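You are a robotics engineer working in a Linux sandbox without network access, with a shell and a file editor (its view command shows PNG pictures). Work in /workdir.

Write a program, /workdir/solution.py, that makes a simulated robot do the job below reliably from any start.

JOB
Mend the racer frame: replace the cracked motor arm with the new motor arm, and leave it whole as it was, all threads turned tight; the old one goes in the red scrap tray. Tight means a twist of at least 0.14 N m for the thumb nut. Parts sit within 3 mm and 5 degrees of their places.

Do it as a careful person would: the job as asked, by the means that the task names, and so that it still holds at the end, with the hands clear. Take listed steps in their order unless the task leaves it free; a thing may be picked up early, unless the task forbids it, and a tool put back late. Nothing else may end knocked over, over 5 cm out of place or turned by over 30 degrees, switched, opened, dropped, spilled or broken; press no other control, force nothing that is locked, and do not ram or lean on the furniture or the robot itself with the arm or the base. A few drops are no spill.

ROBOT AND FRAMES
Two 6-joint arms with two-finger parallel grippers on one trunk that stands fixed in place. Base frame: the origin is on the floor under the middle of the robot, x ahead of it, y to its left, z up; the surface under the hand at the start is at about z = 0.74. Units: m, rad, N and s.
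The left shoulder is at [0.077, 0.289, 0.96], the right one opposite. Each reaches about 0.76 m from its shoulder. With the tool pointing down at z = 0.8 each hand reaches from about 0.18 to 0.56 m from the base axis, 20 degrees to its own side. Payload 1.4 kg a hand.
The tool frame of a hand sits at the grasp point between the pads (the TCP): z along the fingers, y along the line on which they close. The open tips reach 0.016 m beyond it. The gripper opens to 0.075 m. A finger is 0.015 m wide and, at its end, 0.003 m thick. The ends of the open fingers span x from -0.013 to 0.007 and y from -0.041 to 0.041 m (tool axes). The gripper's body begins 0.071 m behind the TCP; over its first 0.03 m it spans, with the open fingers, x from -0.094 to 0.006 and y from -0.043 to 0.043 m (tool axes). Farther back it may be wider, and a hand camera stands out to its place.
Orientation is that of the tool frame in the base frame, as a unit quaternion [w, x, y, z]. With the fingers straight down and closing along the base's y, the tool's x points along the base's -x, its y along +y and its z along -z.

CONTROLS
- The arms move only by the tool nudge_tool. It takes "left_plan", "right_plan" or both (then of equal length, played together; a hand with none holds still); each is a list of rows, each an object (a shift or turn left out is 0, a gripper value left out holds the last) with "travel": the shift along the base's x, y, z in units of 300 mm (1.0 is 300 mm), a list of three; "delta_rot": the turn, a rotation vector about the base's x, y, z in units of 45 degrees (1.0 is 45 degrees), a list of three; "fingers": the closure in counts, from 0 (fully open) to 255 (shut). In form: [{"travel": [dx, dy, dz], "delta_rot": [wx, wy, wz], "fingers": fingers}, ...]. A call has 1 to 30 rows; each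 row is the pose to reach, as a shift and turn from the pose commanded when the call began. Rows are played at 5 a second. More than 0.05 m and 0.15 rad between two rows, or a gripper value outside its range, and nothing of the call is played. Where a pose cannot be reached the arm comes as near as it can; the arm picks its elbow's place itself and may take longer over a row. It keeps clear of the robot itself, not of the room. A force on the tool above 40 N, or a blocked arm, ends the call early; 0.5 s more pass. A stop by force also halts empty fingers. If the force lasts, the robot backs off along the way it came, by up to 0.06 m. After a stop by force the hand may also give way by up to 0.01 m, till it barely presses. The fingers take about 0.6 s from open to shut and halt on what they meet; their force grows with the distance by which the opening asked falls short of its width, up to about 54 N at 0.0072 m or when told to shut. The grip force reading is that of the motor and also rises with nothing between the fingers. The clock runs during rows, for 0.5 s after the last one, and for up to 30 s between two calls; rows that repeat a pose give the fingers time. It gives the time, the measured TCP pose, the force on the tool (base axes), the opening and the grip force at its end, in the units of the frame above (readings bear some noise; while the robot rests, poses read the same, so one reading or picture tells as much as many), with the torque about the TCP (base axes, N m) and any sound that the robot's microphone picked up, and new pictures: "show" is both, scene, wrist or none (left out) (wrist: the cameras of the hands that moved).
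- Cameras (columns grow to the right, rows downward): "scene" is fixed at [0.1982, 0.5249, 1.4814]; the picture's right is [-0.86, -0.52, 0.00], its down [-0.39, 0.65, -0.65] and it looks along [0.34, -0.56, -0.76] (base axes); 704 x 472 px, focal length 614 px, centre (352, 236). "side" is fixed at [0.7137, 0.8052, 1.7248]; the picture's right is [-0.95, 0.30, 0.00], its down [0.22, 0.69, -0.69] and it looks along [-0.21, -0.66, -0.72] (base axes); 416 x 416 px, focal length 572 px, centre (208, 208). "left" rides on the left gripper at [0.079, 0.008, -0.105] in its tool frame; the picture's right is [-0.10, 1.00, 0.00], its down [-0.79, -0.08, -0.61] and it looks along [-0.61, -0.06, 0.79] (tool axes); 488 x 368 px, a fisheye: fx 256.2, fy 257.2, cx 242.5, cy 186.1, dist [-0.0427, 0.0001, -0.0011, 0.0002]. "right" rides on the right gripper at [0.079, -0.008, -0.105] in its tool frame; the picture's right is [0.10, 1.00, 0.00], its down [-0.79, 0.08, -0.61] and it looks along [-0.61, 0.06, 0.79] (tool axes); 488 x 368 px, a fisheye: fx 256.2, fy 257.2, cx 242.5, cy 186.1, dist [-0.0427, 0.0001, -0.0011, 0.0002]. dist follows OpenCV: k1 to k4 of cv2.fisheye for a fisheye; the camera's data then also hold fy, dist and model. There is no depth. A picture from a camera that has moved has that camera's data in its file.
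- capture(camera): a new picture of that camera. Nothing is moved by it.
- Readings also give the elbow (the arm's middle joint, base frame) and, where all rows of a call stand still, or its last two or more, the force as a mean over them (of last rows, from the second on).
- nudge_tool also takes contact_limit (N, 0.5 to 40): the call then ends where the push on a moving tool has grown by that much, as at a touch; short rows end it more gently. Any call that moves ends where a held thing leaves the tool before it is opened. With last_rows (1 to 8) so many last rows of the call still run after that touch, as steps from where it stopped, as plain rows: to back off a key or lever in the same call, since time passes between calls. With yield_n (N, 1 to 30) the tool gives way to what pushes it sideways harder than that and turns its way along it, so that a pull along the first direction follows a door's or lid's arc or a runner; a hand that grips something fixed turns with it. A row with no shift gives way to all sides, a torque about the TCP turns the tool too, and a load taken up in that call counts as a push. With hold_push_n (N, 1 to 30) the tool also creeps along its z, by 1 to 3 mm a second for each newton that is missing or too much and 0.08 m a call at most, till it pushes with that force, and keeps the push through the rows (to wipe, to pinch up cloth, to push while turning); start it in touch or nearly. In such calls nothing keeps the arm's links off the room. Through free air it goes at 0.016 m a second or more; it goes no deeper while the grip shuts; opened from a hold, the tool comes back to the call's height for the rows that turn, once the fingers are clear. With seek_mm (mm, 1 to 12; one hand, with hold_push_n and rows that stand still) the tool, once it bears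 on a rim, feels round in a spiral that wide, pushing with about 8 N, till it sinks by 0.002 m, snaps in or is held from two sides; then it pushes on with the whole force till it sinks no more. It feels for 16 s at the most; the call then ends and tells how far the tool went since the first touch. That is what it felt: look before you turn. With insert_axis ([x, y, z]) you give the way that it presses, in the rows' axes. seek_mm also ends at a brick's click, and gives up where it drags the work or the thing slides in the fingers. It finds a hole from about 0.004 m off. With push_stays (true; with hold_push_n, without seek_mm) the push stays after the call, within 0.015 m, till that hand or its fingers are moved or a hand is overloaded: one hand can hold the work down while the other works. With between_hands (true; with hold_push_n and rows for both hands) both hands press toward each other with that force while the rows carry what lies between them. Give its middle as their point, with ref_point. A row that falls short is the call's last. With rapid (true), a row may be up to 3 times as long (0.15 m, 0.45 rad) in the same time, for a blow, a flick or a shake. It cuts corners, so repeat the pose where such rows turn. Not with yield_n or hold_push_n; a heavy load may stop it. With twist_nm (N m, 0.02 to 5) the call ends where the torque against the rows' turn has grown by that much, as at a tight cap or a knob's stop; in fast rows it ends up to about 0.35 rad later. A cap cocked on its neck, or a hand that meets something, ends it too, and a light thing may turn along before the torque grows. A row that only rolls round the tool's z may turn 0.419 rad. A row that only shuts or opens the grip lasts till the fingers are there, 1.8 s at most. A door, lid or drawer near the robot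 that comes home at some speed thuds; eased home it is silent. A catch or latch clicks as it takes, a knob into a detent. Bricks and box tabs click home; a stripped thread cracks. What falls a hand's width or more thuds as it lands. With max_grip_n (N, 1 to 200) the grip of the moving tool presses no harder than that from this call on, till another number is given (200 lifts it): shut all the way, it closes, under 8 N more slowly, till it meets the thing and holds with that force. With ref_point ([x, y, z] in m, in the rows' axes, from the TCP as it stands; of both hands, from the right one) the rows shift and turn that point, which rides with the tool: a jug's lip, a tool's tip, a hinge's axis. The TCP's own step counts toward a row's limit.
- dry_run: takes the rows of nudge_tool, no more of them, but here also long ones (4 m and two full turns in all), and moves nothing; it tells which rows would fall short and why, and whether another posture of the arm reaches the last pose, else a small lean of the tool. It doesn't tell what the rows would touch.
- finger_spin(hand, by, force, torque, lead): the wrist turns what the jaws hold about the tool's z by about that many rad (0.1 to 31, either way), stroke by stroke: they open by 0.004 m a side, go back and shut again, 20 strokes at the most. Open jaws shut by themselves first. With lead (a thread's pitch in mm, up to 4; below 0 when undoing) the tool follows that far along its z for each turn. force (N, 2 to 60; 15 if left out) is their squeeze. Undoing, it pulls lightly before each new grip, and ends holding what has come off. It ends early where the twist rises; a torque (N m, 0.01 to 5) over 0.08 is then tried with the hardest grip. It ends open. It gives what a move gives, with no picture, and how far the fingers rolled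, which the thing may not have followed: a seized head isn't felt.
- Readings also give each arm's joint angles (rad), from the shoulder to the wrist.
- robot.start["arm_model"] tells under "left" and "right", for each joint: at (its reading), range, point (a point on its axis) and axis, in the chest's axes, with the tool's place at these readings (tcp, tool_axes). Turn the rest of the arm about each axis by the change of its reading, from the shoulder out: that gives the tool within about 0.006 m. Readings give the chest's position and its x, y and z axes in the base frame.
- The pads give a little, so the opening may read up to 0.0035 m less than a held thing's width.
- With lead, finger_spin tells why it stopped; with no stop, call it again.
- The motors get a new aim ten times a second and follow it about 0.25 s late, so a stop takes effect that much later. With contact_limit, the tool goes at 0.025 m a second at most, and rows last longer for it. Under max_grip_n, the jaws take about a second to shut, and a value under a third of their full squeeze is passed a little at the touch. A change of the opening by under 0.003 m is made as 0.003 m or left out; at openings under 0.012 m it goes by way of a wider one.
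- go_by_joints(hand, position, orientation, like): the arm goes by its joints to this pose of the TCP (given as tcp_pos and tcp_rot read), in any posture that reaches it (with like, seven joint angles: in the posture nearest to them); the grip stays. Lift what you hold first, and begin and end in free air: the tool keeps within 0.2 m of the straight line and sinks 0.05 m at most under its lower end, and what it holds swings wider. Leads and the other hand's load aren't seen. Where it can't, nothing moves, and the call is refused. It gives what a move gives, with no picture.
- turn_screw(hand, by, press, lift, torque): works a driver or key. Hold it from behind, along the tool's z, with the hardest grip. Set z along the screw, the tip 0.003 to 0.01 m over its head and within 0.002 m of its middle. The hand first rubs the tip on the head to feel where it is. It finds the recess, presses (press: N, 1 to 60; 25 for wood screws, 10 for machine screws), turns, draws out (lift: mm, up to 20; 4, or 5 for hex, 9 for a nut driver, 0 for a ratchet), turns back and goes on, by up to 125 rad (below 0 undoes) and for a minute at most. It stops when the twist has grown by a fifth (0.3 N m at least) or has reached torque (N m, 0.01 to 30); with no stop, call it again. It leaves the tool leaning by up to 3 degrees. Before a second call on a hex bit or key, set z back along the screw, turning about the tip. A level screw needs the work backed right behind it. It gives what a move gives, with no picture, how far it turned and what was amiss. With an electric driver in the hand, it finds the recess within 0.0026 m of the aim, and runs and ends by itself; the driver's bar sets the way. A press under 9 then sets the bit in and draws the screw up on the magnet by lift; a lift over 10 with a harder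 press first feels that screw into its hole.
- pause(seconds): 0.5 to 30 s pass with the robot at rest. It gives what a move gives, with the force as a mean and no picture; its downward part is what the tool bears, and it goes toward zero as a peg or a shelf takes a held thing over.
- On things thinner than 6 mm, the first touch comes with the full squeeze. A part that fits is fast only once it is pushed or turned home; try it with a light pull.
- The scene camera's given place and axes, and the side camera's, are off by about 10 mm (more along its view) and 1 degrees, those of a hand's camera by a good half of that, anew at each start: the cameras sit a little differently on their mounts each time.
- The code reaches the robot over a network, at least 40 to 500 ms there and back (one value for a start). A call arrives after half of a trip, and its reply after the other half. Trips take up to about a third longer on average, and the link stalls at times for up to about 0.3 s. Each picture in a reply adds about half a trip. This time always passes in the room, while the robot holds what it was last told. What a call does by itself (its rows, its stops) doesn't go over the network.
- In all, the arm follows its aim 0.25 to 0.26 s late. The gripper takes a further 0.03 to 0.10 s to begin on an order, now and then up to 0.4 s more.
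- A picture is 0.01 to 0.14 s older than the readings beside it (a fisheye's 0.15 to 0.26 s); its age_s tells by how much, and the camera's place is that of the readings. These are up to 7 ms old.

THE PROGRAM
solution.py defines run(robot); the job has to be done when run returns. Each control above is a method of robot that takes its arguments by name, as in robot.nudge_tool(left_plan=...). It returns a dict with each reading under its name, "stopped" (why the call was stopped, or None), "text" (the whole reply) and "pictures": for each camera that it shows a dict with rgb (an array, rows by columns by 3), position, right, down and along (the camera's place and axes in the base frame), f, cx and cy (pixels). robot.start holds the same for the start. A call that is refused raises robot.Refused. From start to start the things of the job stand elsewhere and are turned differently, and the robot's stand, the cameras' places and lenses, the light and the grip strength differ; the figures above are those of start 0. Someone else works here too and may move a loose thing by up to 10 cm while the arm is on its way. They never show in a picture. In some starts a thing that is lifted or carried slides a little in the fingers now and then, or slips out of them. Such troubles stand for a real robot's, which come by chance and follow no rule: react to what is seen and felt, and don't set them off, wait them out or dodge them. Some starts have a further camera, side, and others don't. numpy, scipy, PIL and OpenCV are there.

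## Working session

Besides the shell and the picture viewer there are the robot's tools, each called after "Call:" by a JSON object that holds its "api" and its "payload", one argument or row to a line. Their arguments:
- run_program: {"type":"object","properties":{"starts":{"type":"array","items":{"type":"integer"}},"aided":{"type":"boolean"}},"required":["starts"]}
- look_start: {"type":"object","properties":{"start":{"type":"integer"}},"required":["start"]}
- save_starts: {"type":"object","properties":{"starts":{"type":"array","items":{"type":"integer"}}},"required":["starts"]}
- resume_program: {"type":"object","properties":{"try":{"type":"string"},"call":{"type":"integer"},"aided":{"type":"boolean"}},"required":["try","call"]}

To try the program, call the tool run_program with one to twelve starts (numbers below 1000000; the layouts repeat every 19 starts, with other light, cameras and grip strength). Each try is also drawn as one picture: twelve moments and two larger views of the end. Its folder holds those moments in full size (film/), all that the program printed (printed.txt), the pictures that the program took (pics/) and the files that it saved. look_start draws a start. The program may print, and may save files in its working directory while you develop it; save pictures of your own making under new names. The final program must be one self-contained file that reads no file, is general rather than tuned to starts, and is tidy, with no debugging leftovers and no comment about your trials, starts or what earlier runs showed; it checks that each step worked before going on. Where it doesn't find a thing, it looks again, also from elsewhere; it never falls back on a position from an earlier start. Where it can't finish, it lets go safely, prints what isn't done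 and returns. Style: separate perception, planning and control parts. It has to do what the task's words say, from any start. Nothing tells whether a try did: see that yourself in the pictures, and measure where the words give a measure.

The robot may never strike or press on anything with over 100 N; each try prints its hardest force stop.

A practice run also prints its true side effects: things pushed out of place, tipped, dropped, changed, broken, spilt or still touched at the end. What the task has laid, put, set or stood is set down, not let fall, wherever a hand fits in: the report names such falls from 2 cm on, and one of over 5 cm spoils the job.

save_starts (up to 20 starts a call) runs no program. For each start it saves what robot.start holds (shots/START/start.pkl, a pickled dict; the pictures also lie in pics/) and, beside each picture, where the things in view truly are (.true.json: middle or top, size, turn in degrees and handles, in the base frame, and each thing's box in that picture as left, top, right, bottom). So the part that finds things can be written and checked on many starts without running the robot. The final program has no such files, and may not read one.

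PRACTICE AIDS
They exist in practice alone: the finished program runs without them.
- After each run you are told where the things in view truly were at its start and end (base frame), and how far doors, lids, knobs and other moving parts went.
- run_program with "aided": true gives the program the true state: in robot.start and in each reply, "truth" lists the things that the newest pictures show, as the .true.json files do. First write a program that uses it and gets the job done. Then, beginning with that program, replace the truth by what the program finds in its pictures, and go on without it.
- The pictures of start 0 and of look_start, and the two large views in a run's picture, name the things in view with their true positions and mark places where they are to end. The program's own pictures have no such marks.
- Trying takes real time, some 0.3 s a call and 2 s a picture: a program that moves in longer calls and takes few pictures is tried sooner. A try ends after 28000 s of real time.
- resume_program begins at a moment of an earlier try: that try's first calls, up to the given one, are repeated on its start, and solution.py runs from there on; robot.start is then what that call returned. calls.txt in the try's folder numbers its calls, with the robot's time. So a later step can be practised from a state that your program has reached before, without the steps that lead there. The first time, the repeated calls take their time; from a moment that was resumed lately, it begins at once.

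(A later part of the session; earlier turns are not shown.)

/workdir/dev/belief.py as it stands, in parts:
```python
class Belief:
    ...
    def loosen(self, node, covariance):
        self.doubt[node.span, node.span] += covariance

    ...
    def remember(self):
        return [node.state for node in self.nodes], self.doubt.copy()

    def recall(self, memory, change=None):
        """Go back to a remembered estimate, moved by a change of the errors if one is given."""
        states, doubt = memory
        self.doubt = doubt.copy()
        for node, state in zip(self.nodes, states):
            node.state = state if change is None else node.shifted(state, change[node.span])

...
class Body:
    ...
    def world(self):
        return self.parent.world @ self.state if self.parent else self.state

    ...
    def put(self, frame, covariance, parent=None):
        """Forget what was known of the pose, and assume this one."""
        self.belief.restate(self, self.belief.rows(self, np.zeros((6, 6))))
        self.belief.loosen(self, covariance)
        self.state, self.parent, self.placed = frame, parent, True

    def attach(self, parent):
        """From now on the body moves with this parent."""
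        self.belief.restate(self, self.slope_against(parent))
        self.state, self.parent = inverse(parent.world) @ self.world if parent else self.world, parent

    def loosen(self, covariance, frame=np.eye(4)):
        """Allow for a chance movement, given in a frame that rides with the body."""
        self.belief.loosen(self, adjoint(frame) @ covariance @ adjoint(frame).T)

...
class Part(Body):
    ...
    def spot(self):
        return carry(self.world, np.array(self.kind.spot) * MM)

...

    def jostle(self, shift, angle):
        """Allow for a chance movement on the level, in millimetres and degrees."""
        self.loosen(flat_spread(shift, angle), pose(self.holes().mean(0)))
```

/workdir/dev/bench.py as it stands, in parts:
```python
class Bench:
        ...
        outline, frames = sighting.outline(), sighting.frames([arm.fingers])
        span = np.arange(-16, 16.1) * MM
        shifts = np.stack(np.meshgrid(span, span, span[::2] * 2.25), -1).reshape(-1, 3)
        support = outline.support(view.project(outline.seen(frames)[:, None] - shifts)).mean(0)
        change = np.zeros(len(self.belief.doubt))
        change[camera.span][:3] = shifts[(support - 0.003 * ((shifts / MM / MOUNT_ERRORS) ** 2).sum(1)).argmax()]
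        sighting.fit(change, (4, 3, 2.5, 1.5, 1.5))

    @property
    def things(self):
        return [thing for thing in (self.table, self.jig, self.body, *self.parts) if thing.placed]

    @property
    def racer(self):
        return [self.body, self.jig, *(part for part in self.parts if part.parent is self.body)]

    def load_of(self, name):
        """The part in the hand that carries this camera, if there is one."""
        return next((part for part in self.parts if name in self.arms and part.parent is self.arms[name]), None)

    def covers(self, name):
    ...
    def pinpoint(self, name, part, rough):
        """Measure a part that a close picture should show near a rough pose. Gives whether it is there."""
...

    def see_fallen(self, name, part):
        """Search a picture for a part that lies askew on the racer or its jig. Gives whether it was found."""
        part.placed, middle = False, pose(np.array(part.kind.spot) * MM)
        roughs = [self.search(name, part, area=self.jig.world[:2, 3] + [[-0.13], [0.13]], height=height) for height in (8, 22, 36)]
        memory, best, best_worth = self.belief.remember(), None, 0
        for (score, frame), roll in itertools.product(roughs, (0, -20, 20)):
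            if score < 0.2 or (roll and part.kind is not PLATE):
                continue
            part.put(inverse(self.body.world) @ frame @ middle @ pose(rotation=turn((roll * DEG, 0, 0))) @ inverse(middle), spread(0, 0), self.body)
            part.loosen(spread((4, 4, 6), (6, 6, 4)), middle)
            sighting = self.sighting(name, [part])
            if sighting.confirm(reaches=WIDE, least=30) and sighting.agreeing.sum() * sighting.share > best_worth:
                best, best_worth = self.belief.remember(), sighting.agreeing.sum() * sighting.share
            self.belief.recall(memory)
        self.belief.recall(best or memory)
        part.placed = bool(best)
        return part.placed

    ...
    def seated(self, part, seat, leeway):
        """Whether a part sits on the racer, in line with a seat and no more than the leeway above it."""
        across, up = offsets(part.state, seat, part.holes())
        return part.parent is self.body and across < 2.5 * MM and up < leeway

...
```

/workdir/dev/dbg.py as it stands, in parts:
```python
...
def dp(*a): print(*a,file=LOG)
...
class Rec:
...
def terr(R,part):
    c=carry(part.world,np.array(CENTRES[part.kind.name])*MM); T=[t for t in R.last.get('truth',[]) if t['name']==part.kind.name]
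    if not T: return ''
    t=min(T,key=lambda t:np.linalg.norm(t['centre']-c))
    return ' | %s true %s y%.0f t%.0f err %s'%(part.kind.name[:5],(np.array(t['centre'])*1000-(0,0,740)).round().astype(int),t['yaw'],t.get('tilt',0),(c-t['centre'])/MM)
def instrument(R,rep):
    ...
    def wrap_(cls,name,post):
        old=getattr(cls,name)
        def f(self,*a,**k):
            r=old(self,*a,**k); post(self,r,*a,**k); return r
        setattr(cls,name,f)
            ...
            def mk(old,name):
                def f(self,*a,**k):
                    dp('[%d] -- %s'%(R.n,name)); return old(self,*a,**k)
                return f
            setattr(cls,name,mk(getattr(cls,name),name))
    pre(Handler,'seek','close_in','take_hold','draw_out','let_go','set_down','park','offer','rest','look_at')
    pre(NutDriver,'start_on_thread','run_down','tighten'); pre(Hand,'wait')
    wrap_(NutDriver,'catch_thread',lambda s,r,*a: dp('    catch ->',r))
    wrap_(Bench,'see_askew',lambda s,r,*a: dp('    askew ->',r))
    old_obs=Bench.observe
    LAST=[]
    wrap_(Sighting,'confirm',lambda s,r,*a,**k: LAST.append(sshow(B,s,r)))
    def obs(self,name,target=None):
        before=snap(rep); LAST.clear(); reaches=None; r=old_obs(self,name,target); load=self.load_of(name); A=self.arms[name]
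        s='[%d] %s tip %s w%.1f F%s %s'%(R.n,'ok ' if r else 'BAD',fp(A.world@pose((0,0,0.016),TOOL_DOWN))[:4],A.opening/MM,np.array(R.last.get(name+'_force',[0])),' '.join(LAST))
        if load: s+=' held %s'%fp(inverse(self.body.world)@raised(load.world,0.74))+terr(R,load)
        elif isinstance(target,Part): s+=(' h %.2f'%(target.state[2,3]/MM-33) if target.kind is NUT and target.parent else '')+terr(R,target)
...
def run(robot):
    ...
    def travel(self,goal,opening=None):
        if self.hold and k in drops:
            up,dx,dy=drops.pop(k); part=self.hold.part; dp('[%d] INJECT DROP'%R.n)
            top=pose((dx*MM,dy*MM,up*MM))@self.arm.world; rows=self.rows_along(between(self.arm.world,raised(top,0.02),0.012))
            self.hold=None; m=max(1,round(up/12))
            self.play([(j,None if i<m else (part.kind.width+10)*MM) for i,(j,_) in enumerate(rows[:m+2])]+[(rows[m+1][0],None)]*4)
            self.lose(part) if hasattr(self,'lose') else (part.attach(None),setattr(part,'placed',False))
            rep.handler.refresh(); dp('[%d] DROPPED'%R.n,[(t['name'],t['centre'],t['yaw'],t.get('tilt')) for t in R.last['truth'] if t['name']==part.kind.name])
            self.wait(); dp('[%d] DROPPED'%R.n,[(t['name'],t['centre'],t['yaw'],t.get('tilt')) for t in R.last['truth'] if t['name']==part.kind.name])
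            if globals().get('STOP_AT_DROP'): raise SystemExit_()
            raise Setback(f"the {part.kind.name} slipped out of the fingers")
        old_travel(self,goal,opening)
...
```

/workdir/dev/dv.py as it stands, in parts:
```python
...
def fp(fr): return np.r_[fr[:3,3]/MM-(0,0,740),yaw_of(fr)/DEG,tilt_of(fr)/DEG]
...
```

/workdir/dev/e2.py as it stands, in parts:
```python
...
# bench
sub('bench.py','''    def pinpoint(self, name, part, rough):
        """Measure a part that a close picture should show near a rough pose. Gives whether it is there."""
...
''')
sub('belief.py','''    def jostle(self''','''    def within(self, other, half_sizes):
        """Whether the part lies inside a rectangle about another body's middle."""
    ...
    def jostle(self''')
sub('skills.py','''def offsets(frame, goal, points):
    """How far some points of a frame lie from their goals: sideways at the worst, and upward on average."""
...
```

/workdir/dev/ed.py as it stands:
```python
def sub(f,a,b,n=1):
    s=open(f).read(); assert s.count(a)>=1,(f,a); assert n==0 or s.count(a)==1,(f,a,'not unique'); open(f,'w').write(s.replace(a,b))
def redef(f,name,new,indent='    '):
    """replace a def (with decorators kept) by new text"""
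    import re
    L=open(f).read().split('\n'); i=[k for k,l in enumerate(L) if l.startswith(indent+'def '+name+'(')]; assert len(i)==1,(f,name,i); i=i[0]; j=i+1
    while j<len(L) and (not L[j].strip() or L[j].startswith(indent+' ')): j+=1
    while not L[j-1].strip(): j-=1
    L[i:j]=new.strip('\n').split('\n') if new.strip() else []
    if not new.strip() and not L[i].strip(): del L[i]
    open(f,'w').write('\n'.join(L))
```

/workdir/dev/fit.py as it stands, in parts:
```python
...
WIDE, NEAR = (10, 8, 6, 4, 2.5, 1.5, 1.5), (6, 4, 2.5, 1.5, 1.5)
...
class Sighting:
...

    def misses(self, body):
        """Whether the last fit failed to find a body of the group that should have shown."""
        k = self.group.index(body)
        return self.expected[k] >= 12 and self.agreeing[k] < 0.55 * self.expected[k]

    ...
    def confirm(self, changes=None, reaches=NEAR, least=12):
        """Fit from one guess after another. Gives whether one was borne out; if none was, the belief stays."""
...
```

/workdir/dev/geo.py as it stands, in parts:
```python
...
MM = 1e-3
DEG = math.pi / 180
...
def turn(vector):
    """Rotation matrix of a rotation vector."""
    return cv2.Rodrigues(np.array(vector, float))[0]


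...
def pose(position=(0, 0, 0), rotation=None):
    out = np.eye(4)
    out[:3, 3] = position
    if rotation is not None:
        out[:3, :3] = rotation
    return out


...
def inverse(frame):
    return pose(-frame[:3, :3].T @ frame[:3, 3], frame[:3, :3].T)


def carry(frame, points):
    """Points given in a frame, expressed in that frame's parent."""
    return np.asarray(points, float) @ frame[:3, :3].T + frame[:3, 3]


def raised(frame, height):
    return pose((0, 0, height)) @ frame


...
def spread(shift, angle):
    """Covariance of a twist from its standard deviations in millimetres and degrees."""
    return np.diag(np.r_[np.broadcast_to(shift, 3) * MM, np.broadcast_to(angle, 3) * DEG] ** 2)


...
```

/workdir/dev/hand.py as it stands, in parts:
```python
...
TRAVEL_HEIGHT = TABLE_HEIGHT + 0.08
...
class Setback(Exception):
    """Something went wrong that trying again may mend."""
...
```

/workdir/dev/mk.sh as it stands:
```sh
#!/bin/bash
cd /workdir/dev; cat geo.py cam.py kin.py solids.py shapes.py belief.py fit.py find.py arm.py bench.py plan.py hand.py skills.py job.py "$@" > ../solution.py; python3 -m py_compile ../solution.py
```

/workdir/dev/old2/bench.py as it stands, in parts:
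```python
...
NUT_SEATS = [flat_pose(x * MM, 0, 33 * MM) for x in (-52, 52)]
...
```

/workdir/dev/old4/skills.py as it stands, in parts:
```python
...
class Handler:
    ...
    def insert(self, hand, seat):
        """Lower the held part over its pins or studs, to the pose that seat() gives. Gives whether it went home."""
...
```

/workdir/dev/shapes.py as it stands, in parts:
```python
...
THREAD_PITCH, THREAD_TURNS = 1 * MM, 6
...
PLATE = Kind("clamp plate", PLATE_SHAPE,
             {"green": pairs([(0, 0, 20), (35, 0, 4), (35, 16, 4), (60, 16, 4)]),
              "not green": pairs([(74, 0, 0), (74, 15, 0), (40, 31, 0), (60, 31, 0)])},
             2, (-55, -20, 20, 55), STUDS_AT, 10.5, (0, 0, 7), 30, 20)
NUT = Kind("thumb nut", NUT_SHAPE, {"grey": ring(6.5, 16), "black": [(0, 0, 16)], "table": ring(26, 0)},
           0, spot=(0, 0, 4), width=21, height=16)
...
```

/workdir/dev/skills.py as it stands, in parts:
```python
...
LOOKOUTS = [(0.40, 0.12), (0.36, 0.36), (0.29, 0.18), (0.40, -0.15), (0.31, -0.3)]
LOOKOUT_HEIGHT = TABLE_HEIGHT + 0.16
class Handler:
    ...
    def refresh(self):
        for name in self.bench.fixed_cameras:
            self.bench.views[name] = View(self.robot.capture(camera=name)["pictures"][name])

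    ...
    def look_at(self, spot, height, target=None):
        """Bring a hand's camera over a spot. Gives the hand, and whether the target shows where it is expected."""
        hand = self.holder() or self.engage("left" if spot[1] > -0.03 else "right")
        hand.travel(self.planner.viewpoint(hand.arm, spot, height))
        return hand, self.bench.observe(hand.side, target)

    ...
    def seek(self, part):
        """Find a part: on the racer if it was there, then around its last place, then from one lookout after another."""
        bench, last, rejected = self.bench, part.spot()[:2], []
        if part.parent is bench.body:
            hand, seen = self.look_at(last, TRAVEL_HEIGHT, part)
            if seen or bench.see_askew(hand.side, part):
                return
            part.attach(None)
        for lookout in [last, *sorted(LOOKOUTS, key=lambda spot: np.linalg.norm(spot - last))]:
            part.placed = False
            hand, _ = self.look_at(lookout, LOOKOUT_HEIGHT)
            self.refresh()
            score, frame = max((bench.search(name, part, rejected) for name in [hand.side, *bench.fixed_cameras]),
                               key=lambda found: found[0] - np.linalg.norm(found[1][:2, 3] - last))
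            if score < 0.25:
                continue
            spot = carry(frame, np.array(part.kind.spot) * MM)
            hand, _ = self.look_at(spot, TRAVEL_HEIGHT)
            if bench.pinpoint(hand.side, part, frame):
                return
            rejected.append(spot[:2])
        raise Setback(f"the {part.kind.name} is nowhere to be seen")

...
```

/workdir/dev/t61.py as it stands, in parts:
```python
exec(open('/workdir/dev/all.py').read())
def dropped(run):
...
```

View /workdir/v/s.png

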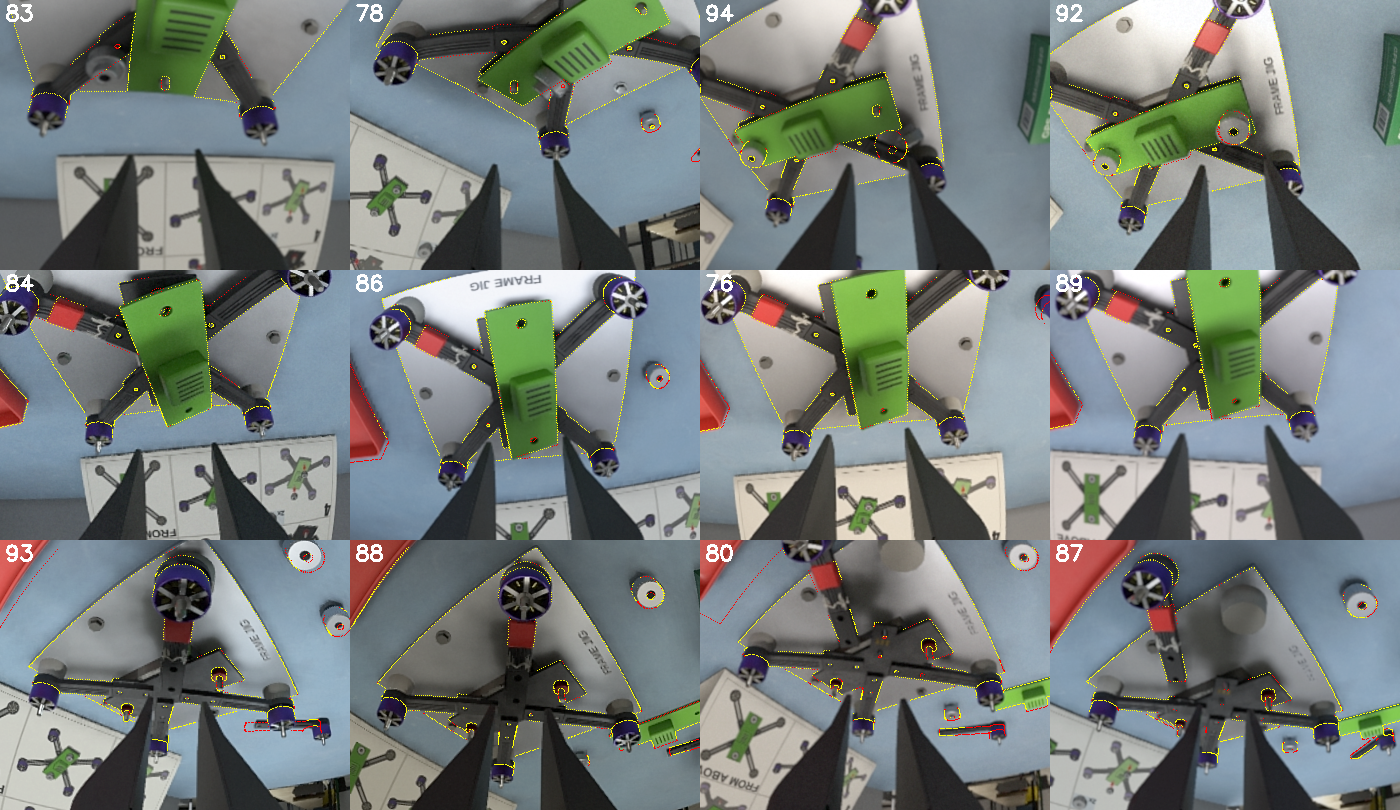

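```bash
cd /workdir/dev; cat > /tmp/e.py <<'E'
import sys; sys.path.insert(0,'/workdir/dev')
from ed import *
redef('bench.py','see_fallen','''
    def landings(self, name, part):
        """Rough poses on the racer in which a picture may show a fallen part, with their doubt; the likeliest first."""
        if part.kind is NUT:
            for seat in NUT_SEATS:
                if not any(nut is not part and self.seated(nut, seat, 10 * MM) for nut in self.nuts):
                    yield raised(seat, THREAD_TURNS * THREAD_PITCH), spread((0.4, 0.4, 1), 0)
        for height in (8, 22, 36):
            score, frame = self.search(name, part, area=self.jig.world[:2, 3] + [[-0.13], [0.13]], height=height)
            for roll in (0, -20, 20) if part.kind is PLATE else (0,):
                if score > 0.2:
                    yield inverse(self.body.world) @ frame @ pose(rotation=turn((roll * DEG, 0, 0))), spread((4, 4, 6), (6, 6, 4))

    def see_fallen(self, name, part):
        """Search a picture for a part that lies askew on the racer or its jig. Gives whether it was found."""
        memory, best, best_worth = self.belief.remember(), None, 0
        for frame, doubt in list(self.landings(name, part)):
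            part.put(frame, spread(0, 0), self.body)
            part.loosen(doubt, pose(np.array(part.kind.spot) * MM))
            sighting = self.sighting(name, [part])
            if sighting.confirm(reaches=WIDE, least=30) and sighting.share > 0.68 and sighting.worth > 1.1 * best_worth:
                best, best_worth = self.belief.remember(), sighting.worth
            self.belief.recall(memory)
        self.belief.recall(best or memory)
        part.parent, part.placed = self.body if best else None, bool(best)
        return part.placed
''')
sub('fit.py','''    def misses(self, body):''','''    @property
    def worth(self):
        return self.agreeing.sum() * self.share

    def misses(self, body):''')
redef('skills.py','seek','''
    def seek_on_racer(self, part):
        """Look for a part that has fallen on the racer, and make sure of it from close by."""
        hand, _ = self.look_at(self.bench.jig.world[:2, 3], TRAVEL_HEIGHT + 0.04)
        return self.bench.see_fallen(hand.side, part) and self.look_at(part.spot(), TRAVEL_HEIGHT, part)[1]

    def seek_on_table(self, part, lookout, last, rejected):
        """Look for a part from one lookout and with the fixed cameras, and make sure of it from close by."""
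        bench = self.bench
        hand, _ = self.look_at(lookout, LOOKOUT_HEIGHT)
        self.refresh()
        score, frame = max((bench.search(name, part, rejected) for name in [hand.side, *bench.fixed_cameras]),
                           key=lambda found: found[0] - np.linalg.norm(found[1][:2, 3] - last))
        if score < 0.25:
            return False
        rejected.append(carry(frame, np.array(part.kind.spot) * MM)[:2])
        hand, _ = self.look_at(rejected[-1], TRAVEL_HEIGHT)
        return bench.pinpoint(hand.side, part, frame)

    def seek(self, part):
        """Find a part: where it was last, then on the racer and from one lookout after another."""
        bench, last, rejected = self.bench, part.spot()[:2], []
        if part.parent is bench.body and self.look_at(last, TRAVEL_HEIGHT, part)[1]:
            return
        lookouts = [last, *sorted(LOOKOUTS, key=lambda spot: np.linalg.norm(spot - last))]
        searches = [partial(self.seek_on_table, part, lookout, last, rejected) for lookout in lookouts]
        if part is not bench.tray:
            searches.insert(0 if np.abs(last - bench.jig.world[:2, 3]).max() < 0.1 else 1, partial(self.seek_on_racer, part))
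        for search in searches:
            part.lose()
            if search():
                return
        part.lose()
        raise Setback(f"the {part.kind.name} is nowhere to be seen")
''')
sub('belief.py','''    def jostle(self''','''    def lose(self):
        """The part is no longer where it was; its last pose stays as a hint."""
        self.attach(None)
        self.placed = False

    def jostle(self''')
sub('hand.py','''                part.attach(None)
                part.placed = False
''','''                part.lose()
''')
sub('dbg.py',"self.lose(part) if hasattr(self,'lose') else (part.attach(None),setattr(part,'placed',False))","part.lose()")
sub('dbg.py',"wrap_(Bench,'see_askew',lambda s,r,*a: dp('    askew ->',r))","wrap_(Bench,'see_fallen',lambda s,r,name,part: dp('    fallen ->',r,fp(part.world),terr(R,part)))")
E
python3 /tmp/e.py; python3 t61.py | paste - - | sed -E 's/ +/ /g' | cut -c1-200
```

```text
 !0/0 !1/82 !4/17 !27/86 !40/76	 83 False [594.3 44.9 88.7 -0.6 0.9] jig [543.6 47.3] 0.7s
 !27/90 !4/88 !7/49 !0/0 !11/13	 78 False [574.3 147.5 100.4 -0.5 0.4] jig [527.6 147.1] 0.7s
 !23/114 !0/31 55/86 67/117	 94 False [435.4 50.5 90.3 0.8 1.5] jig [488.9 49.5] 0.6s
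 99/104 !21/24 66/116 71/119	 92 True [422.2 43. 46.8 0. 0. ] jig [475.5 44.3] 0.6s
 188/240 218/241 216/241 218/241 217/241 159/183 215/241 199/241 218/241	 84 True [537.2 59.1 47.2 4.5 18.4] jig [538.6 49.6] 1.5s
 211/250 208/245 223/274 211/249 207/244 248/282 210/248 207/244 213/251	 86 True [479.2 63.2 46.2 0. 16.7] jig [490.9 52.1] 1.4s
 151/253 149/207 167/237 169/230 194/218 191/249 204/225 155/218 205/235	 76 True [524.7 61.2 45.3 0.3 16.9] jig [533.4 48.1] 1.5s
 128/197 146/202 132/205 181/218 141/197 162/260 178/217 173/213 166/226	 89 True [532.2 112.7 45.6 -0.3 15. ] jig [544.7 98.8] 1.4s
 73/89 87/92 57/94	 93 True [ 485.7 42.2 42.8 -130.3 4.5] jig [539.4 100.5] 0.9s
 78/89 86/93 87/95	 88 True [ 427.1 43.1 40.5 -131.9 1.9] jig [483.9 100.3] 0.7s
 !5/62 !2/65 65/78	 80 True [ 499.6 60.6 39.7 -120.5 16.2] jig [534.8 148.9] 1.2s
 118/152 110/150 !2/122	 87 True [ 510.9 -1.2 23. -125.3 6.5] jig [536.9 98.6] 1.0s
```

```bash
cd /workdir/dev; python3 - <<'E'
from ed import *
sub('dbg.py',"dp('[%d] INJECT DROP'%R.n)\n","dp('[%d] INJECT DROP'%R.n)\n            if up is None: old_travel(self,goal,opening); up=1\n")
E
cat > opt.py <<'E'
TRIES=5
DROPS={103:{3:(25,0,0)},108:{3:(30,-6,6),5:(None,0,0)},112:{4:(25,0,0)},106:{4:(20,0,-8),6:(None,4,3)},109:{5:(None,5,-6),7:(25,0,0)},101:{6:(None,0,0),8:(35,0,0)}}
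E
./mk.sh dv.py dbg.py opt.py
```

```text
(no output)
```

Call:
{"api": "run_program", "payload": {
  "starts": [102,103,112,105,110,113,108,111,109,101,106,107],
  "aided": true
}}

```text
start 102: the program ran to its end; ended at 1663 s after 534 calls; force stops 0; side effects: none; picture: runs/021_start102/film.png
truly, at the start (base frame, m): motor arm middle [0.579, 0.001, 0.78], turned -45.0 degrees; motor arm middle [0.579, 0.099, 0.78], turned 45.0 degrees; motor arm middle [0.481, 0.099, 0.78], turned 135.0 degrees; motor arm middle [0.538, 0.241, 0.757], turned 44.0 degrees; clamp plate middle [0.53, 0.05, 0.779], turned -90.0 degrees; thumb nut middle [0.478, 0.05, 0.781], turned -90.0 degrees; thumb nut middle [0.582, 0.05, 0.781], turned -90.0 degrees; cracked motor arm middle [0.481, 0.001, 0.78], turned -135.0 degrees; red scrap tray top [0.52, -0.2, 0.744], turned -90.0 degrees; receiver box middle [0.315, 0.07, 0.755], turned -96.0 degrees; scrap tray middle [0.52, -0.2, 0.754], turned -90.0 degrees; racer body middle [0.53, 0.05, 0.763], turned -90.0 degrees
truly, at the end (base frame, m): motor arm middle [0.578, 0.0, 0.78], turned -47.0 degrees; motor arm middle [0.58, 0.098, 0.78], turned 44.0 degrees; motor arm middle [0.482, 0.1, 0.78], turned 134.0 degrees; motor arm middle [0.481, 0.001, 0.78], turned -135.0 degrees; clamp plate middle [0.53, 0.049, 0.779], turned -91.0 degrees; thumb nut middle [0.478, 0.051, 0.781], turned -86.0 degrees; thumb nut middle [0.582, 0.049, 0.781], turned -161.0 degrees; cracked motor arm middle [0.521, -0.204, 0.761], turned 90.0 degrees; red scrap tray top [0.527, -0.201, 0.744], turned -90.0 degrees; receiver box middle [0.315, 0.07, 0.755], turned -96.0 degrees; scrap tray middle [0.527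, -0.201, 0.754], turned -90.0 degrees
done 534

start 103: the program ran to its end; ended at 1756 s after 623 calls; force stops 0; side effects: none; picture: runs/021_start103/film.png
truly, at the start (base frame, m): motor arm middle [0.579, 0.001, 0.78], turned -45.0 degrees; motor arm middle [0.579, 0.099, 0.78], turned 45.0 degrees; motor arm middle [0.481, 0.099, 0.78], turned 135.0 degrees; motor arm middle [0.437, 0.292, 0.757], turned -145.0 degrees; clamp plate middle [0.53, 0.05, 0.779], turned -90.0 degrees; thumb nut middle [0.478, 0.05, 0.781], turned -90.0 degrees; thumb nut middle [0.582, 0.05, 0.781], turned -90.0 degrees; cracked motor arm middle [0.481, 0.001, 0.78], turned -135.0 degrees; red scrap tray top [0.52, -0.2, 0.744], turned -90.0 degrees; receiver box middle [0.315, 0.07, 0.755], turned -96.0 degrees; scrap tray middle [0.52, -0.2, 0.754], turned -90.0 degrees; racer body middle [0.53, 0.05, 0.763], turned -90.0 degrees
truly, at the end (base frame, m): motor arm middle [0.578, 0.0, 0.78], turned -46.0 degrees; motor arm middle [0.58, 0.098, 0.78], turned 44.0 degrees; motor arm middle [0.482, 0.1, 0.78], turned 135.0 degrees; motor arm middle [0.481, 0.001, 0.78], turned -136.0 degrees; clamp plate middle [0.53, 0.05, 0.779], turned -91.0 degrees; thumb nut middle [0.478, 0.051, 0.781], turned -93.0 degrees; thumb nut middle [0.582, 0.049, 0.781], turned 173.0 degrees; cracked motor arm middle [0.52, -0.204, 0.761], turned 89.0 degrees; red scrap tray top [0.527, -0.201, 0.744], turned -90.0 degrees; receiver box middle [0.315, 0.07, 0.755], turned -96.0 degrees; scrap tray middle [0.527, -0.201, 0.754], turned -90.0 degrees
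[141] step 3: the clamp plate slipped out of the fingers
[185] step 4: the cracked motor arm slipped out of the fingers
[244] step 4: the cracked motor arm is nowhere to be seen
done 623

start 112: the program ran to its end; ended at 1065 s after 275 calls; force stops 0; side effects: none; picture: runs/021_start112/film.png
truly, at the start (base frame, m): motor arm middle [0.579, 0.051, 0.78], turned -45.0 degrees; motor arm middle [0.579, 0.149, 0.78], turned 45.0 degrees; motor arm middle [0.481, 0.149, 0.78], turned 135.0 degrees; motor arm middle [0.454, 0.282, 0.757], turned 148.0 degrees; clamp plate middle [0.53, 0.1, 0.779], turned -90.0 degrees; thumb nut middle [0.478, 0.1, 0.781], turned -90.0 degrees; thumb nut middle [0.582, 0.1, 0.781], turned -90.0 degrees; cracked motor arm middle [0.481, 0.051, 0.78], turned -135.0 degrees; red scrap tray top [0.52, -0.15, 0.744], turned -90.0 degrees; receiver box middle [0.315, 0.12, 0.755], turned -96.0 degrees; racer body middle [0.53, 0.1, 0.763], turned -90.0 degrees; scrap tray middle [0.52, -0.15, 0.754], turned -90.0 degrees
truly, at the end (base frame, m): motor arm middle [0.58, 0.052, 0.78], turned -43.0 degrees; motor arm middle [0.579, 0.149, 0.78], turned 44.0 degrees; motor arm middle [0.48, 0.149, 0.78], turned 136.0 degrees; motor arm middle [0.454, 0.282, 0.757], turned 148.0 degrees; clamp plate middle [0.352, -0.046, 0.75], turned -91.0 degrees; thumb nut middle [0.374, 0.098, 0.748], turned -95.0 degrees; thumb nut middle [0.376, 0.027, 0.748], turned -81.0 degrees; cracked motor arm middle [0.518, 0.007, 0.758], turned -83.0 degrees; red scrap tray top [0.52, -0.15, 0.744], turned -90.0 degrees; scrap tray middle [0.52, -0.15, 0.754], turned -90.0 degrees; racer body middle [0.53, 0.1,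 0.763], turned -90.0 degrees; leaflet middle [0.781, 0.113, 0.873], turned -85.0 degrees; receiver box middle [0.315, 0.12, 0.755], turned -96.0 degrees
[154] step 4: the cracked motor arm slipped out of the fingers
[185] step 4: the cracked motor arm is nowhere to be seen
[215] step 4: the cracked motor arm is nowhere to be seen
[245] step 4: the cracked motor arm is nowhere to be seen
[275] step 4: the cracked motor arm is nowhere to be seen
NOT DONE putting the cracked arm in the scrap tray

start 105: the program ran to its end; ended at 1435 s after 421 calls; force stops 0; side effects: none; picture: runs/021_start105/film.png
truly, at the start (base frame, m): motor arm middle [0.529, 0.001, 0.78], turned -45.0 degrees; motor arm middle [0.529, 0.099, 0.78], turned 45.0 degrees; motor arm middle [0.431, 0.099, 0.78], turned 135.0 degrees; motor arm middle [0.246, 0.276, 0.757], turned 63.0 degrees; clamp plate middle [0.48, 0.05, 0.779], turned -90.0 degrees; thumb nut middle [0.428, 0.05, 0.781], turned -90.0 degrees; thumb nut middle [0.532, 0.05, 0.781], turned -90.0 degrees; cracked motor arm middle [0.431, 0.001, 0.78], turned -135.0 degrees; red scrap tray top [0.47, -0.2, 0.744], turned -90.0 degrees; scrap tray middle [0.47, -0.2, 0.754], turned -90.0 degrees; receiver box middle [0.265, 0.07, 0.755], turned -96.0 degrees; racer body middle [0.48, 0.05, 0.763], turned -90.0 degrees
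truly, at the end (base frame, m): motor arm middle [0.528, -0.001, 0.78], turned -47.0 degrees; motor arm middle [0.531, 0.098, 0.78], turned 43.0 degrees; motor arm middle [0.431, 0.099, 0.78], turned 136.0 degrees; motor arm middle [0.43, 0.002, 0.78], turned -137.0 degrees; clamp plate middle [0.48, 0.05, 0.779], turned -91.0 degrees; thumb nut middle [0.428, 0.051, 0.781], turned -110.0 degrees; thumb nut middle [0.532, 0.049, 0.781], turned -163.0 degrees; cracked motor arm middle [0.47, -0.201, 0.761], turned 90.0 degrees; red scrap tray top [0.477, -0.2, 0.744], turned -90.0 degrees; scrap tray middle [0.477, -0.2, 0.754], turned -90.0 degrees; receiver box middle [0.265, 0.07, 0.755], turned -96.0 degrees; racer body middle [0.48, 0.05, 0.763], turned -91.0 degrees
[159] step 5: the motor arm slipped out of the fingers
done 421

start 110: the program ran to its end; ended at 1396 s after 355 calls; force stops 0; side effects: none; picture: runs/021_start110/film.png
truly, at the start (base frame, m): motor arm middle [0.529, 0.101, 0.78], turned -45.0 degrees; motor arm middle [0.529, 0.199, 0.78], turned 45.0 degrees; motor arm middle [0.431, 0.199, 0.78], turned 135.0 degrees; motor arm middle [0.512, 0.337, 0.757], turned -53.0 degrees; clamp plate middle [0.48, 0.15, 0.779], turned -90.0 degrees; thumb nut middle [0.428, 0.15, 0.781], turned -90.0 degrees; thumb nut middle [0.532, 0.15, 0.781], turned -90.0 degrees; cracked motor arm middle [0.431, 0.101, 0.78], turned -135.0 degrees; red scrap tray top [0.47, -0.1, 0.744], turned -90.0 degrees; receiver box middle [0.265, 0.17, 0.755], turned -96.0 degrees; racer body middle [0.48, 0.15, 0.763], turned -90.0 degrees; scrap tray middle [0.47, -0.1, 0.754], turned -90.0 degrees
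truly, at the end (base frame, m): motor arm middle [0.528, 0.1, 0.78], turned -46.0 degrees; motor arm middle [0.53, 0.198, 0.78], turned 44.0 degrees; motor arm middle [0.431, 0.2, 0.78], turned 133.0 degrees; motor arm middle [0.43, 0.102, 0.78], turned -137.0 degrees; clamp plate middle [0.48, 0.15, 0.779], turned -91.0 degrees; thumb nut middle [0.428, 0.151, 0.781], turned -88.0 degrees; thumb nut middle [0.532, 0.149, 0.781], turned -106.0 degrees; cracked motor arm middle [0.469, -0.099, 0.761], turned -90.0 degrees; red scrap tray top [0.472, -0.097, 0.744], turned -90.0 degrees; receiver box middle [0.265, 0.17, 0.755], turned -96.0 degrees; racer body middle [0.48, 0.15, 0.763], turned -91.0 degrees; scrap tray middle [0.472, -0.097, 0.754], turned -90.0 degrees
done 355

start 113: the program ran to its end; ended at 1294 s after 365 calls; force stops 0; side effects: none; picture: runs/021_start113/film.png
truly, at the start (base frame, m): motor arm middle [0.529, 0.001, 0.78], turned -45.0 degrees; motor arm middle [0.529, 0.099, 0.78], turned 45.0 degrees; motor arm middle [0.431, 0.099, 0.78], turned 135.0 degrees; motor arm middle [0.566, 0.37, 0.757], turned -124.0 degrees; clamp plate middle [0.48, 0.05, 0.779], turned -90.0 degrees; thumb nut middle [0.428, 0.05, 0.781], turned -90.0 degrees; thumb nut middle [0.532, 0.05, 0.781], turned -90.0 degrees; cracked motor arm middle [0.431, 0.001, 0.78], turned -135.0 degrees; red scrap tray top [0.47, -0.2, 0.744], turned -90.0 degrees; receiver box middle [0.265, 0.07, 0.755], turned -96.0 degrees; scrap tray middle [0.47, -0.2, 0.754], turned -90.0 degrees; racer body middle [0.48, 0.05, 0.763], turned -90.0 degrees
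truly, at the end (base frame, m): motor arm middle [0.528, 0.0, 0.78], turned -46.0 degrees; motor arm middle [0.53, 0.099, 0.78], turned 45.0 degrees; motor arm middle [0.431, 0.099, 0.78], turned 135.0 degrees; motor arm middle [0.431, 0.001, 0.78], turned -135.0 degrees; clamp plate middle [0.48, 0.049, 0.779], turned -91.0 degrees; thumb nut middle [0.428, 0.051, 0.781], turned -106.0 degrees; thumb nut middle [0.532, 0.049, 0.781], turned -172.0 degrees; cracked motor arm middle [0.468, -0.2, 0.761], turned 91.0 degrees; red scrap tray top [0.472, -0.2, 0.744], turned -90.0 degrees; scrap tray middle [0.472, -0.2, 0.754], turned -90.0 degrees; receiver box middle [0.264, 0.07, 0.755], turned -96.0 degrees; racer body middle [0.48, 0.05, 0.763], turned -91.0 degrees
[282] step 8: the thumb nut was not where it was expected
done 365

start 108: the program ran to its end; ended at 714 s after 209 calls; force stops 0; side effects: none; picture: runs/021_start108/film.png
truly, at the start (base frame, m): motor arm middle [0.579, 0.051, 0.78], turned -45.0 degrees; motor arm middle [0.579, 0.149, 0.78], turned 45.0 degrees; motor arm middle [0.481, 0.149, 0.78], turned 135.0 degrees; motor arm middle [0.511, 0.445, 0.757], turned -68.0 degrees; clamp plate middle [0.53, 0.1, 0.779], turned -90.0 degrees; thumb nut middle [0.478, 0.1, 0.781], turned -90.0 degrees; thumb nut middle [0.582, 0.1, 0.781], turned -90.0 degrees; cracked motor arm middle [0.481, 0.051, 0.78], turned -135.0 degrees; red scrap tray top [0.52, -0.15, 0.744], turned -90.0 degrees; receiver box middle [0.315, 0.12, 0.755], turned -96.0 degrees; scrap tray middle [0.52, -0.15, 0.754], turned -90.0 degrees; racer body middle [0.53, 0.1, 0.763], turned -90.0 degrees
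truly, at the end (base frame, m): motor arm middle [0.579, 0.051, 0.78], turned -44.0 degrees; motor arm middle [0.579, 0.149, 0.78], turned 44.0 degrees; motor arm middle [0.481, 0.149, 0.78], turned 136.0 degrees; motor arm middle [0.452, 0.081, 0.763], turned -166.0 degrees; clamp plate middle [0.424, 0.26, 0.75], turned -60.0 degrees; thumb nut middle [0.396, 0.1, 0.748], turned -93.0 degrees; thumb nut middle [0.524, 0.25, 0.748], turned -82.0 degrees; cracked motor arm middle [0.525, -0.152, 0.761], turned -89.0 degrees; red scrap tray top [0.531, -0.148, 0.744], turned -90.0 degrees; racer body middle [0.53, 0.1, 0.763], turned -90.0 degrees; leaflet middle [0.8, 0.014, 0.873], turned -106.0 degrees; scrap tray middle [0.531, -0.148, 0.754], turned -90.0 degrees; receiver box middle [0.315, 0.12, 0.755], turned -96.0 degrees
[123] step 3: the clamp plate slipped out of the fingers
[185] step 5: the motor arm slipped out of the fingers
[203] step 5: the motor arm cannot be reached
[205] step 5: the motor arm cannot be reached
[207] step 5: the motor arm cannot be reached
[209] step 5: the motor arm cannot be reached
NOT DONE fitting the new arm

start 111: the program ran to its end; ended at 1346 s after 416 calls; force stops 0; side effects: none; picture: runs/021_start111/film.png
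truly, at the start (base frame, m): motor arm middle [0.529, 0.001, 0.78], turned -45.0 degrees; motor arm middle [0.529, 0.099, 0.78], turned 45.0 degrees; motor arm middle [0.431, 0.099, 0.78], turned 135.0 degrees; motor arm middle [0.537, 0.252, 0.757], turned -112.0 degrees; clamp plate middle [0.48, 0.05, 0.779], turned -90.0 degrees; thumb nut middle [0.428, 0.05, 0.781], turned -90.0 degrees; thumb nut middle [0.532, 0.05, 0.781], turned -90.0 degrees; cracked motor arm middle [0.431, 0.001, 0.78], turned -135.0 degrees; red scrap tray top [0.47, -0.2, 0.744], turned -90.0 degrees; receiver box middle [0.265, 0.07, 0.755], turned -96.0 degrees; scrap tray middle [0.47, -0.2, 0.754], turned -90.0 degrees; racer body middle [0.48, 0.05, 0.763], turned -90.0 degrees
truly, at the end (base frame, m): motor arm middle [0.529, 0.0, 0.78], turned -46.0 degrees; motor arm middle [0.529, 0.099, 0.78], turned 46.0 degrees; motor arm middle [0.431, 0.099, 0.78], turned 135.0 degrees; motor arm middle [0.43, 0.002, 0.78], turned -137.0 degrees; clamp plate middle [0.48, 0.05, 0.779], turned -90.0 degrees; thumb nut middle [0.428, 0.051, 0.781], turned -107.0 degrees; thumb nut middle [0.481, 0.2, 0.751], turned -159.0 degrees; cracked motor arm middle [0.476, -0.202, 0.761], turned 90.0 degrees; red scrap tray top [0.479, -0.2, 0.744], turned -90.0 degrees; leaflet middle [0.767, -0.089, 0.873], turned -95.0 degrees; racer body middle [0.48, 0.05, 0.763], turned -91.0 degrees; scrap tray middle [0.479, -0.2, 0.754], turned -90.0 degrees; receiver box middle [0.265, 0.07, 0.755], turned -96.0 degrees
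[96] step 2: the thumb nut slipped out of the fingers
[124] step 3: the clamp plate does not come down
[364] step 8: the thumb nut was not where it was expected
[381] step 8: the thumb nut was not where it was expected
[394] step 8: the thumb nut was not where it was expected
[407] step 8: the thumb nut was not where it was expected
[416] step 8: the thumb nut was not where it was expected
NOT DONE screwing a thumb nut on

start 109: the program ran to its end; ended at 927 s after 280 calls; force stops 0; side effects: none; picture: runs/021_start109/film.png
truly, at the start (base frame, m): motor arm middle [0.529, 0.151, 0.78], turned -45.0 degrees; motor arm middle [0.529, 0.249, 0.78], turned 45.0 degrees; motor arm middle [0.431, 0.249, 0.78], turned 135.0 degrees; motor arm middle [0.441, 0.393, 0.757], turned 116.0 degrees; clamp plate middle [0.48, 0.2, 0.779], turned -90.0 degrees; thumb nut middle [0.428, 0.2, 0.781], turned -90.0 degrees; thumb nut middle [0.532, 0.2, 0.781], turned -90.0 degrees; cracked motor arm middle [0.431, 0.151, 0.78], turned -135.0 degrees; red scrap tray top [0.47, -0.05, 0.744], turned -90.0 degrees; receiver box middle [0.265, 0.22, 0.755], turned -96.0 degrees; racer body middle [0.48, 0.2, 0.763], turned -90.0 degrees; scrap tray middle [0.47, -0.05, 0.754], turned -90.0 degrees; leaflet middle [0.694, 0.191, 0.873], turned -89.0 degrees
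truly, at the end (base frame, m): motor arm middle [0.528, 0.15, 0.78], turned -46.0 degrees; motor arm middle [0.528, 0.249, 0.78], turned 46.0 degrees; motor arm middle [0.431, 0.249, 0.78], turned 135.0 degrees; motor arm middle [0.393, 0.189, 0.766], turned 149.0 degrees; clamp plate middle [0.322, 0.346, 0.75], turned -90.0 degrees; thumb nut middle [0.332, 0.161, 0.748], turned -97.0 degrees; thumb nut middle [0.511, 0.346, 0.748], turned -96.0 degrees; cracked motor arm middle [0.473, -0.052, 0.761], turned -90.0 degrees; red scrap tray top [0.473, -0.048, 0.744], turned -90.0 degrees; receiver box middle [0.265, 0.22, 0.755], turned -96.0 degrees; racer body middle [0.48, 0.2, 0.763], turned -90.0 degrees; scrap tray middle [0.473, -0.048, 0.754], turned -90.0 degrees; leaflet middle [0.694, 0.191, 0.873], turned -89.0 degrees
[142] step 4: the cracked motor arm was not where it was expected
[163] step 5: the motor arm slipped out of the fingers
[193] step 5: the motor arm is nowhere to be seen
[222] step 5: the motor arm is nowhere to be seen
[251] step 5: the motor arm is nowhere to be seen
[280] step 5: the motor arm is nowhere to be seen
NOT DONE fitting the new arm

start 101: the program ran to its end; ended at 1302 s after 395 calls; force stops 0; side effects: none; picture: runs/021_start101/film.png
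truly, at the start (base frame, m): motor arm middle [0.529, 0.051, 0.78], turned -45.0 degrees; motor arm middle [0.529, 0.149, 0.78], turned 45.0 degrees; motor arm middle [0.431, 0.149, 0.78], turned 135.0 degrees; motor arm middle [0.506, 0.384, 0.757], turned 104.0 degrees; clamp plate middle [0.48, 0.1, 0.779], turned -90.0 degrees; thumb nut middle [0.428, 0.1, 0.781], turned -90.0 degrees; thumb nut middle [0.532, 0.1, 0.781], turned -90.0 degrees; cracked motor arm middle [0.431, 0.051, 0.78], turned -135.0 degrees; red scrap tray top [0.47, -0.15, 0.744], turned -90.0 degrees; receiver box middle [0.265, 0.12, 0.755], turned -96.0 degrees; racer body middle [0.48, 0.1, 0.763], turned -90.0 degrees; scrap tray middle [0.47, -0.15, 0.754], turned -90.0 degrees
truly, at the end (base frame, m): motor arm middle [0.529, 0.05, 0.78], turned -46.0 degrees; motor arm middle [0.53, 0.149, 0.78], turned 45.0 degrees; motor arm middle [0.432, 0.15, 0.78], turned 133.0 degrees; motor arm middle [0.429, 0.052, 0.78], turned -138.0 degrees; clamp plate middle [0.48, 0.1, 0.779], turned -91.0 degrees; thumb nut middle [0.428, 0.101, 0.781], turned -96.0 degrees; thumb nut middle [0.532, 0.099, 0.781], turned -87.0 degrees; cracked motor arm middle [0.473, -0.153, 0.761], turned -89.0 degrees; red scrap tray top [0.478, -0.15, 0.744], turned -90.0 degrees; receiver box middle [0.265, 0.12, 0.755], turned -96.0 degrees; scrap tray middle [0.478, -0.15, 0.754], turned -90.0 degrees; racer body middle [0.48, 0.1, 0.763], turned -91.0 degrees
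[187] step 6: the clamp plate slipped out of the fingers
[304] step 8: the thumb nut slipped out of the fingers
done 395

start 106: the program ran to its end; ended at 979 s after 354 calls; force stops 0; side effects: none; picture: runs/021_start106/film.png
truly, at the start (base frame, m): motor arm middle [0.579, 0.051, 0.78], turned -45.0 degrees; motor arm middle [0.579, 0.149, 0.78], turned 45.0 degrees; motor arm middle [0.481, 0.149, 0.78], turned 135.0 degrees; motor arm middle [0.41, 0.352, 0.757], turned -131.0 degrees; clamp plate middle [0.53, 0.1, 0.779], turned -90.0 degrees; thumb nut middle [0.478, 0.1, 0.781], turned -90.0 degrees; thumb nut middle [0.582, 0.1, 0.781], turned -90.0 degrees; cracked motor arm middle [0.481, 0.051, 0.78], turned -135.0 degrees; red scrap tray top [0.52, -0.15, 0.744], turned -90.0 degrees; receiver box middle [0.315, 0.12, 0.755], turned -96.0 degrees; racer body middle [0.53, 0.1, 0.763], turned -90.0 degrees; scrap tray middle [0.52, -0.15, 0.754], turned -90.0 degrees
truly, at the end (base frame, m): motor arm middle [0.579, 0.051, 0.78], turned -44.0 degrees; motor arm middle [0.579, 0.149, 0.78], turned 45.0 degrees; motor arm middle [0.481, 0.149, 0.78], turned 136.0 degrees; motor arm middle [0.48, 0.051, 0.78], turned -135.0 degrees; clamp plate middle [0.529, 0.101, 0.779], turned -90.0 degrees; thumb nut middle [0.577, 0.258, 0.748], turned -116.0 degrees; thumb nut middle [0.381, 0.047, 0.748], turned -75.0 degrees; cracked motor arm middle [0.523, -0.15, 0.761], turned -87.0 degrees; red scrap tray top [0.529, -0.151, 0.744], turned -90.0 degrees; racer body middle [0.53, 0.1, 0.763], turned -90.0 degrees; receiver box middle [0.315, 0.12, 0.755], turned -96.0 degrees; leaflet middle [0.825, 0.006, 0.873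], turned -83.0 degrees; scrap tray middle [0.529, -0.151, 0.754], turned -90.0 degrees
[155] step 4: the cracked motor arm slipped out of the fingers
[216] step 6: the clamp plate slipped out of the fingers
[263] step 7: the thumb nut slipped out of the fingers
[292] step 7: the thumb nut is nowhere to be seen
[305] step 7: the thumb nut was not where it was expected
[338] step 7: the thumb nut is nowhere to be seen
[354] step 7: the thumb nut was not where it was expected
NOT DONE screwing a thumb nut on

start 107: the program ran to its end; ended at 1223 s after 341 calls; force stops 0; side effects: none; picture: runs/021_start107/film.png
truly, at the start (base frame, m): motor arm middle [0.529, 0.051, 0.78], turned -45.0 degrees; motor arm middle [0.529, 0.149, 0.78], turned 45.0 degrees; motor arm middle [0.431, 0.149, 0.78], turned 135.0 degrees; motor arm middle [0.313, 0.333, 0.757], turned 179.0 degrees; clamp plate middle [0.48, 0.1, 0.779], turned -90.0 degrees; thumb nut middle [0.428, 0.1, 0.781], turned -90.0 degrees; thumb nut middle [0.532, 0.1, 0.781], turned -90.0 degrees; cracked motor arm middle [0.431, 0.051, 0.78], turned -135.0 degrees; red scrap tray top [0.47, -0.15, 0.744], turned -90.0 degrees; receiver box middle [0.265, 0.12, 0.755], turned -96.0 degrees; scrap tray middle [0.47, -0.15, 0.754], turned -90.0 degrees; racer body middle [0.48, 0.1, 0.763], turned -90.0 degrees
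truly, at the end (base frame, m): motor arm middle [0.528, 0.05, 0.78], turned -47.0 degrees; motor arm middle [0.531, 0.148, 0.78], turned 43.0 degrees; motor arm middle [0.431, 0.149, 0.78], turned 136.0 degrees; motor arm middle [0.43, 0.052, 0.78], turned -136.0 degrees; clamp plate middle [0.48, 0.1, 0.779], turned -91.0 degrees; thumb nut middle [0.428, 0.101, 0.781], turned -88.0 degrees; thumb nut middle [0.532, 0.099, 0.781], turned -158.0 degrees; cracked motor arm middle [0.473, -0.152, 0.761], turned -88.0 degrees; red scrap tray top [0.479, -0.15, 0.744], turned -90.0 degrees; receiver box middle [0.265, 0.12, 0.755], turned -96.0 degrees; scrap tray middle [0.479, -0.15, 0.754], turned -90.0 degrees; racer body middle [0.48, 0.1, 0.763], turned -91.0 degrees
[145] step 4: the scrap tray was not where it was expected
done 341
```

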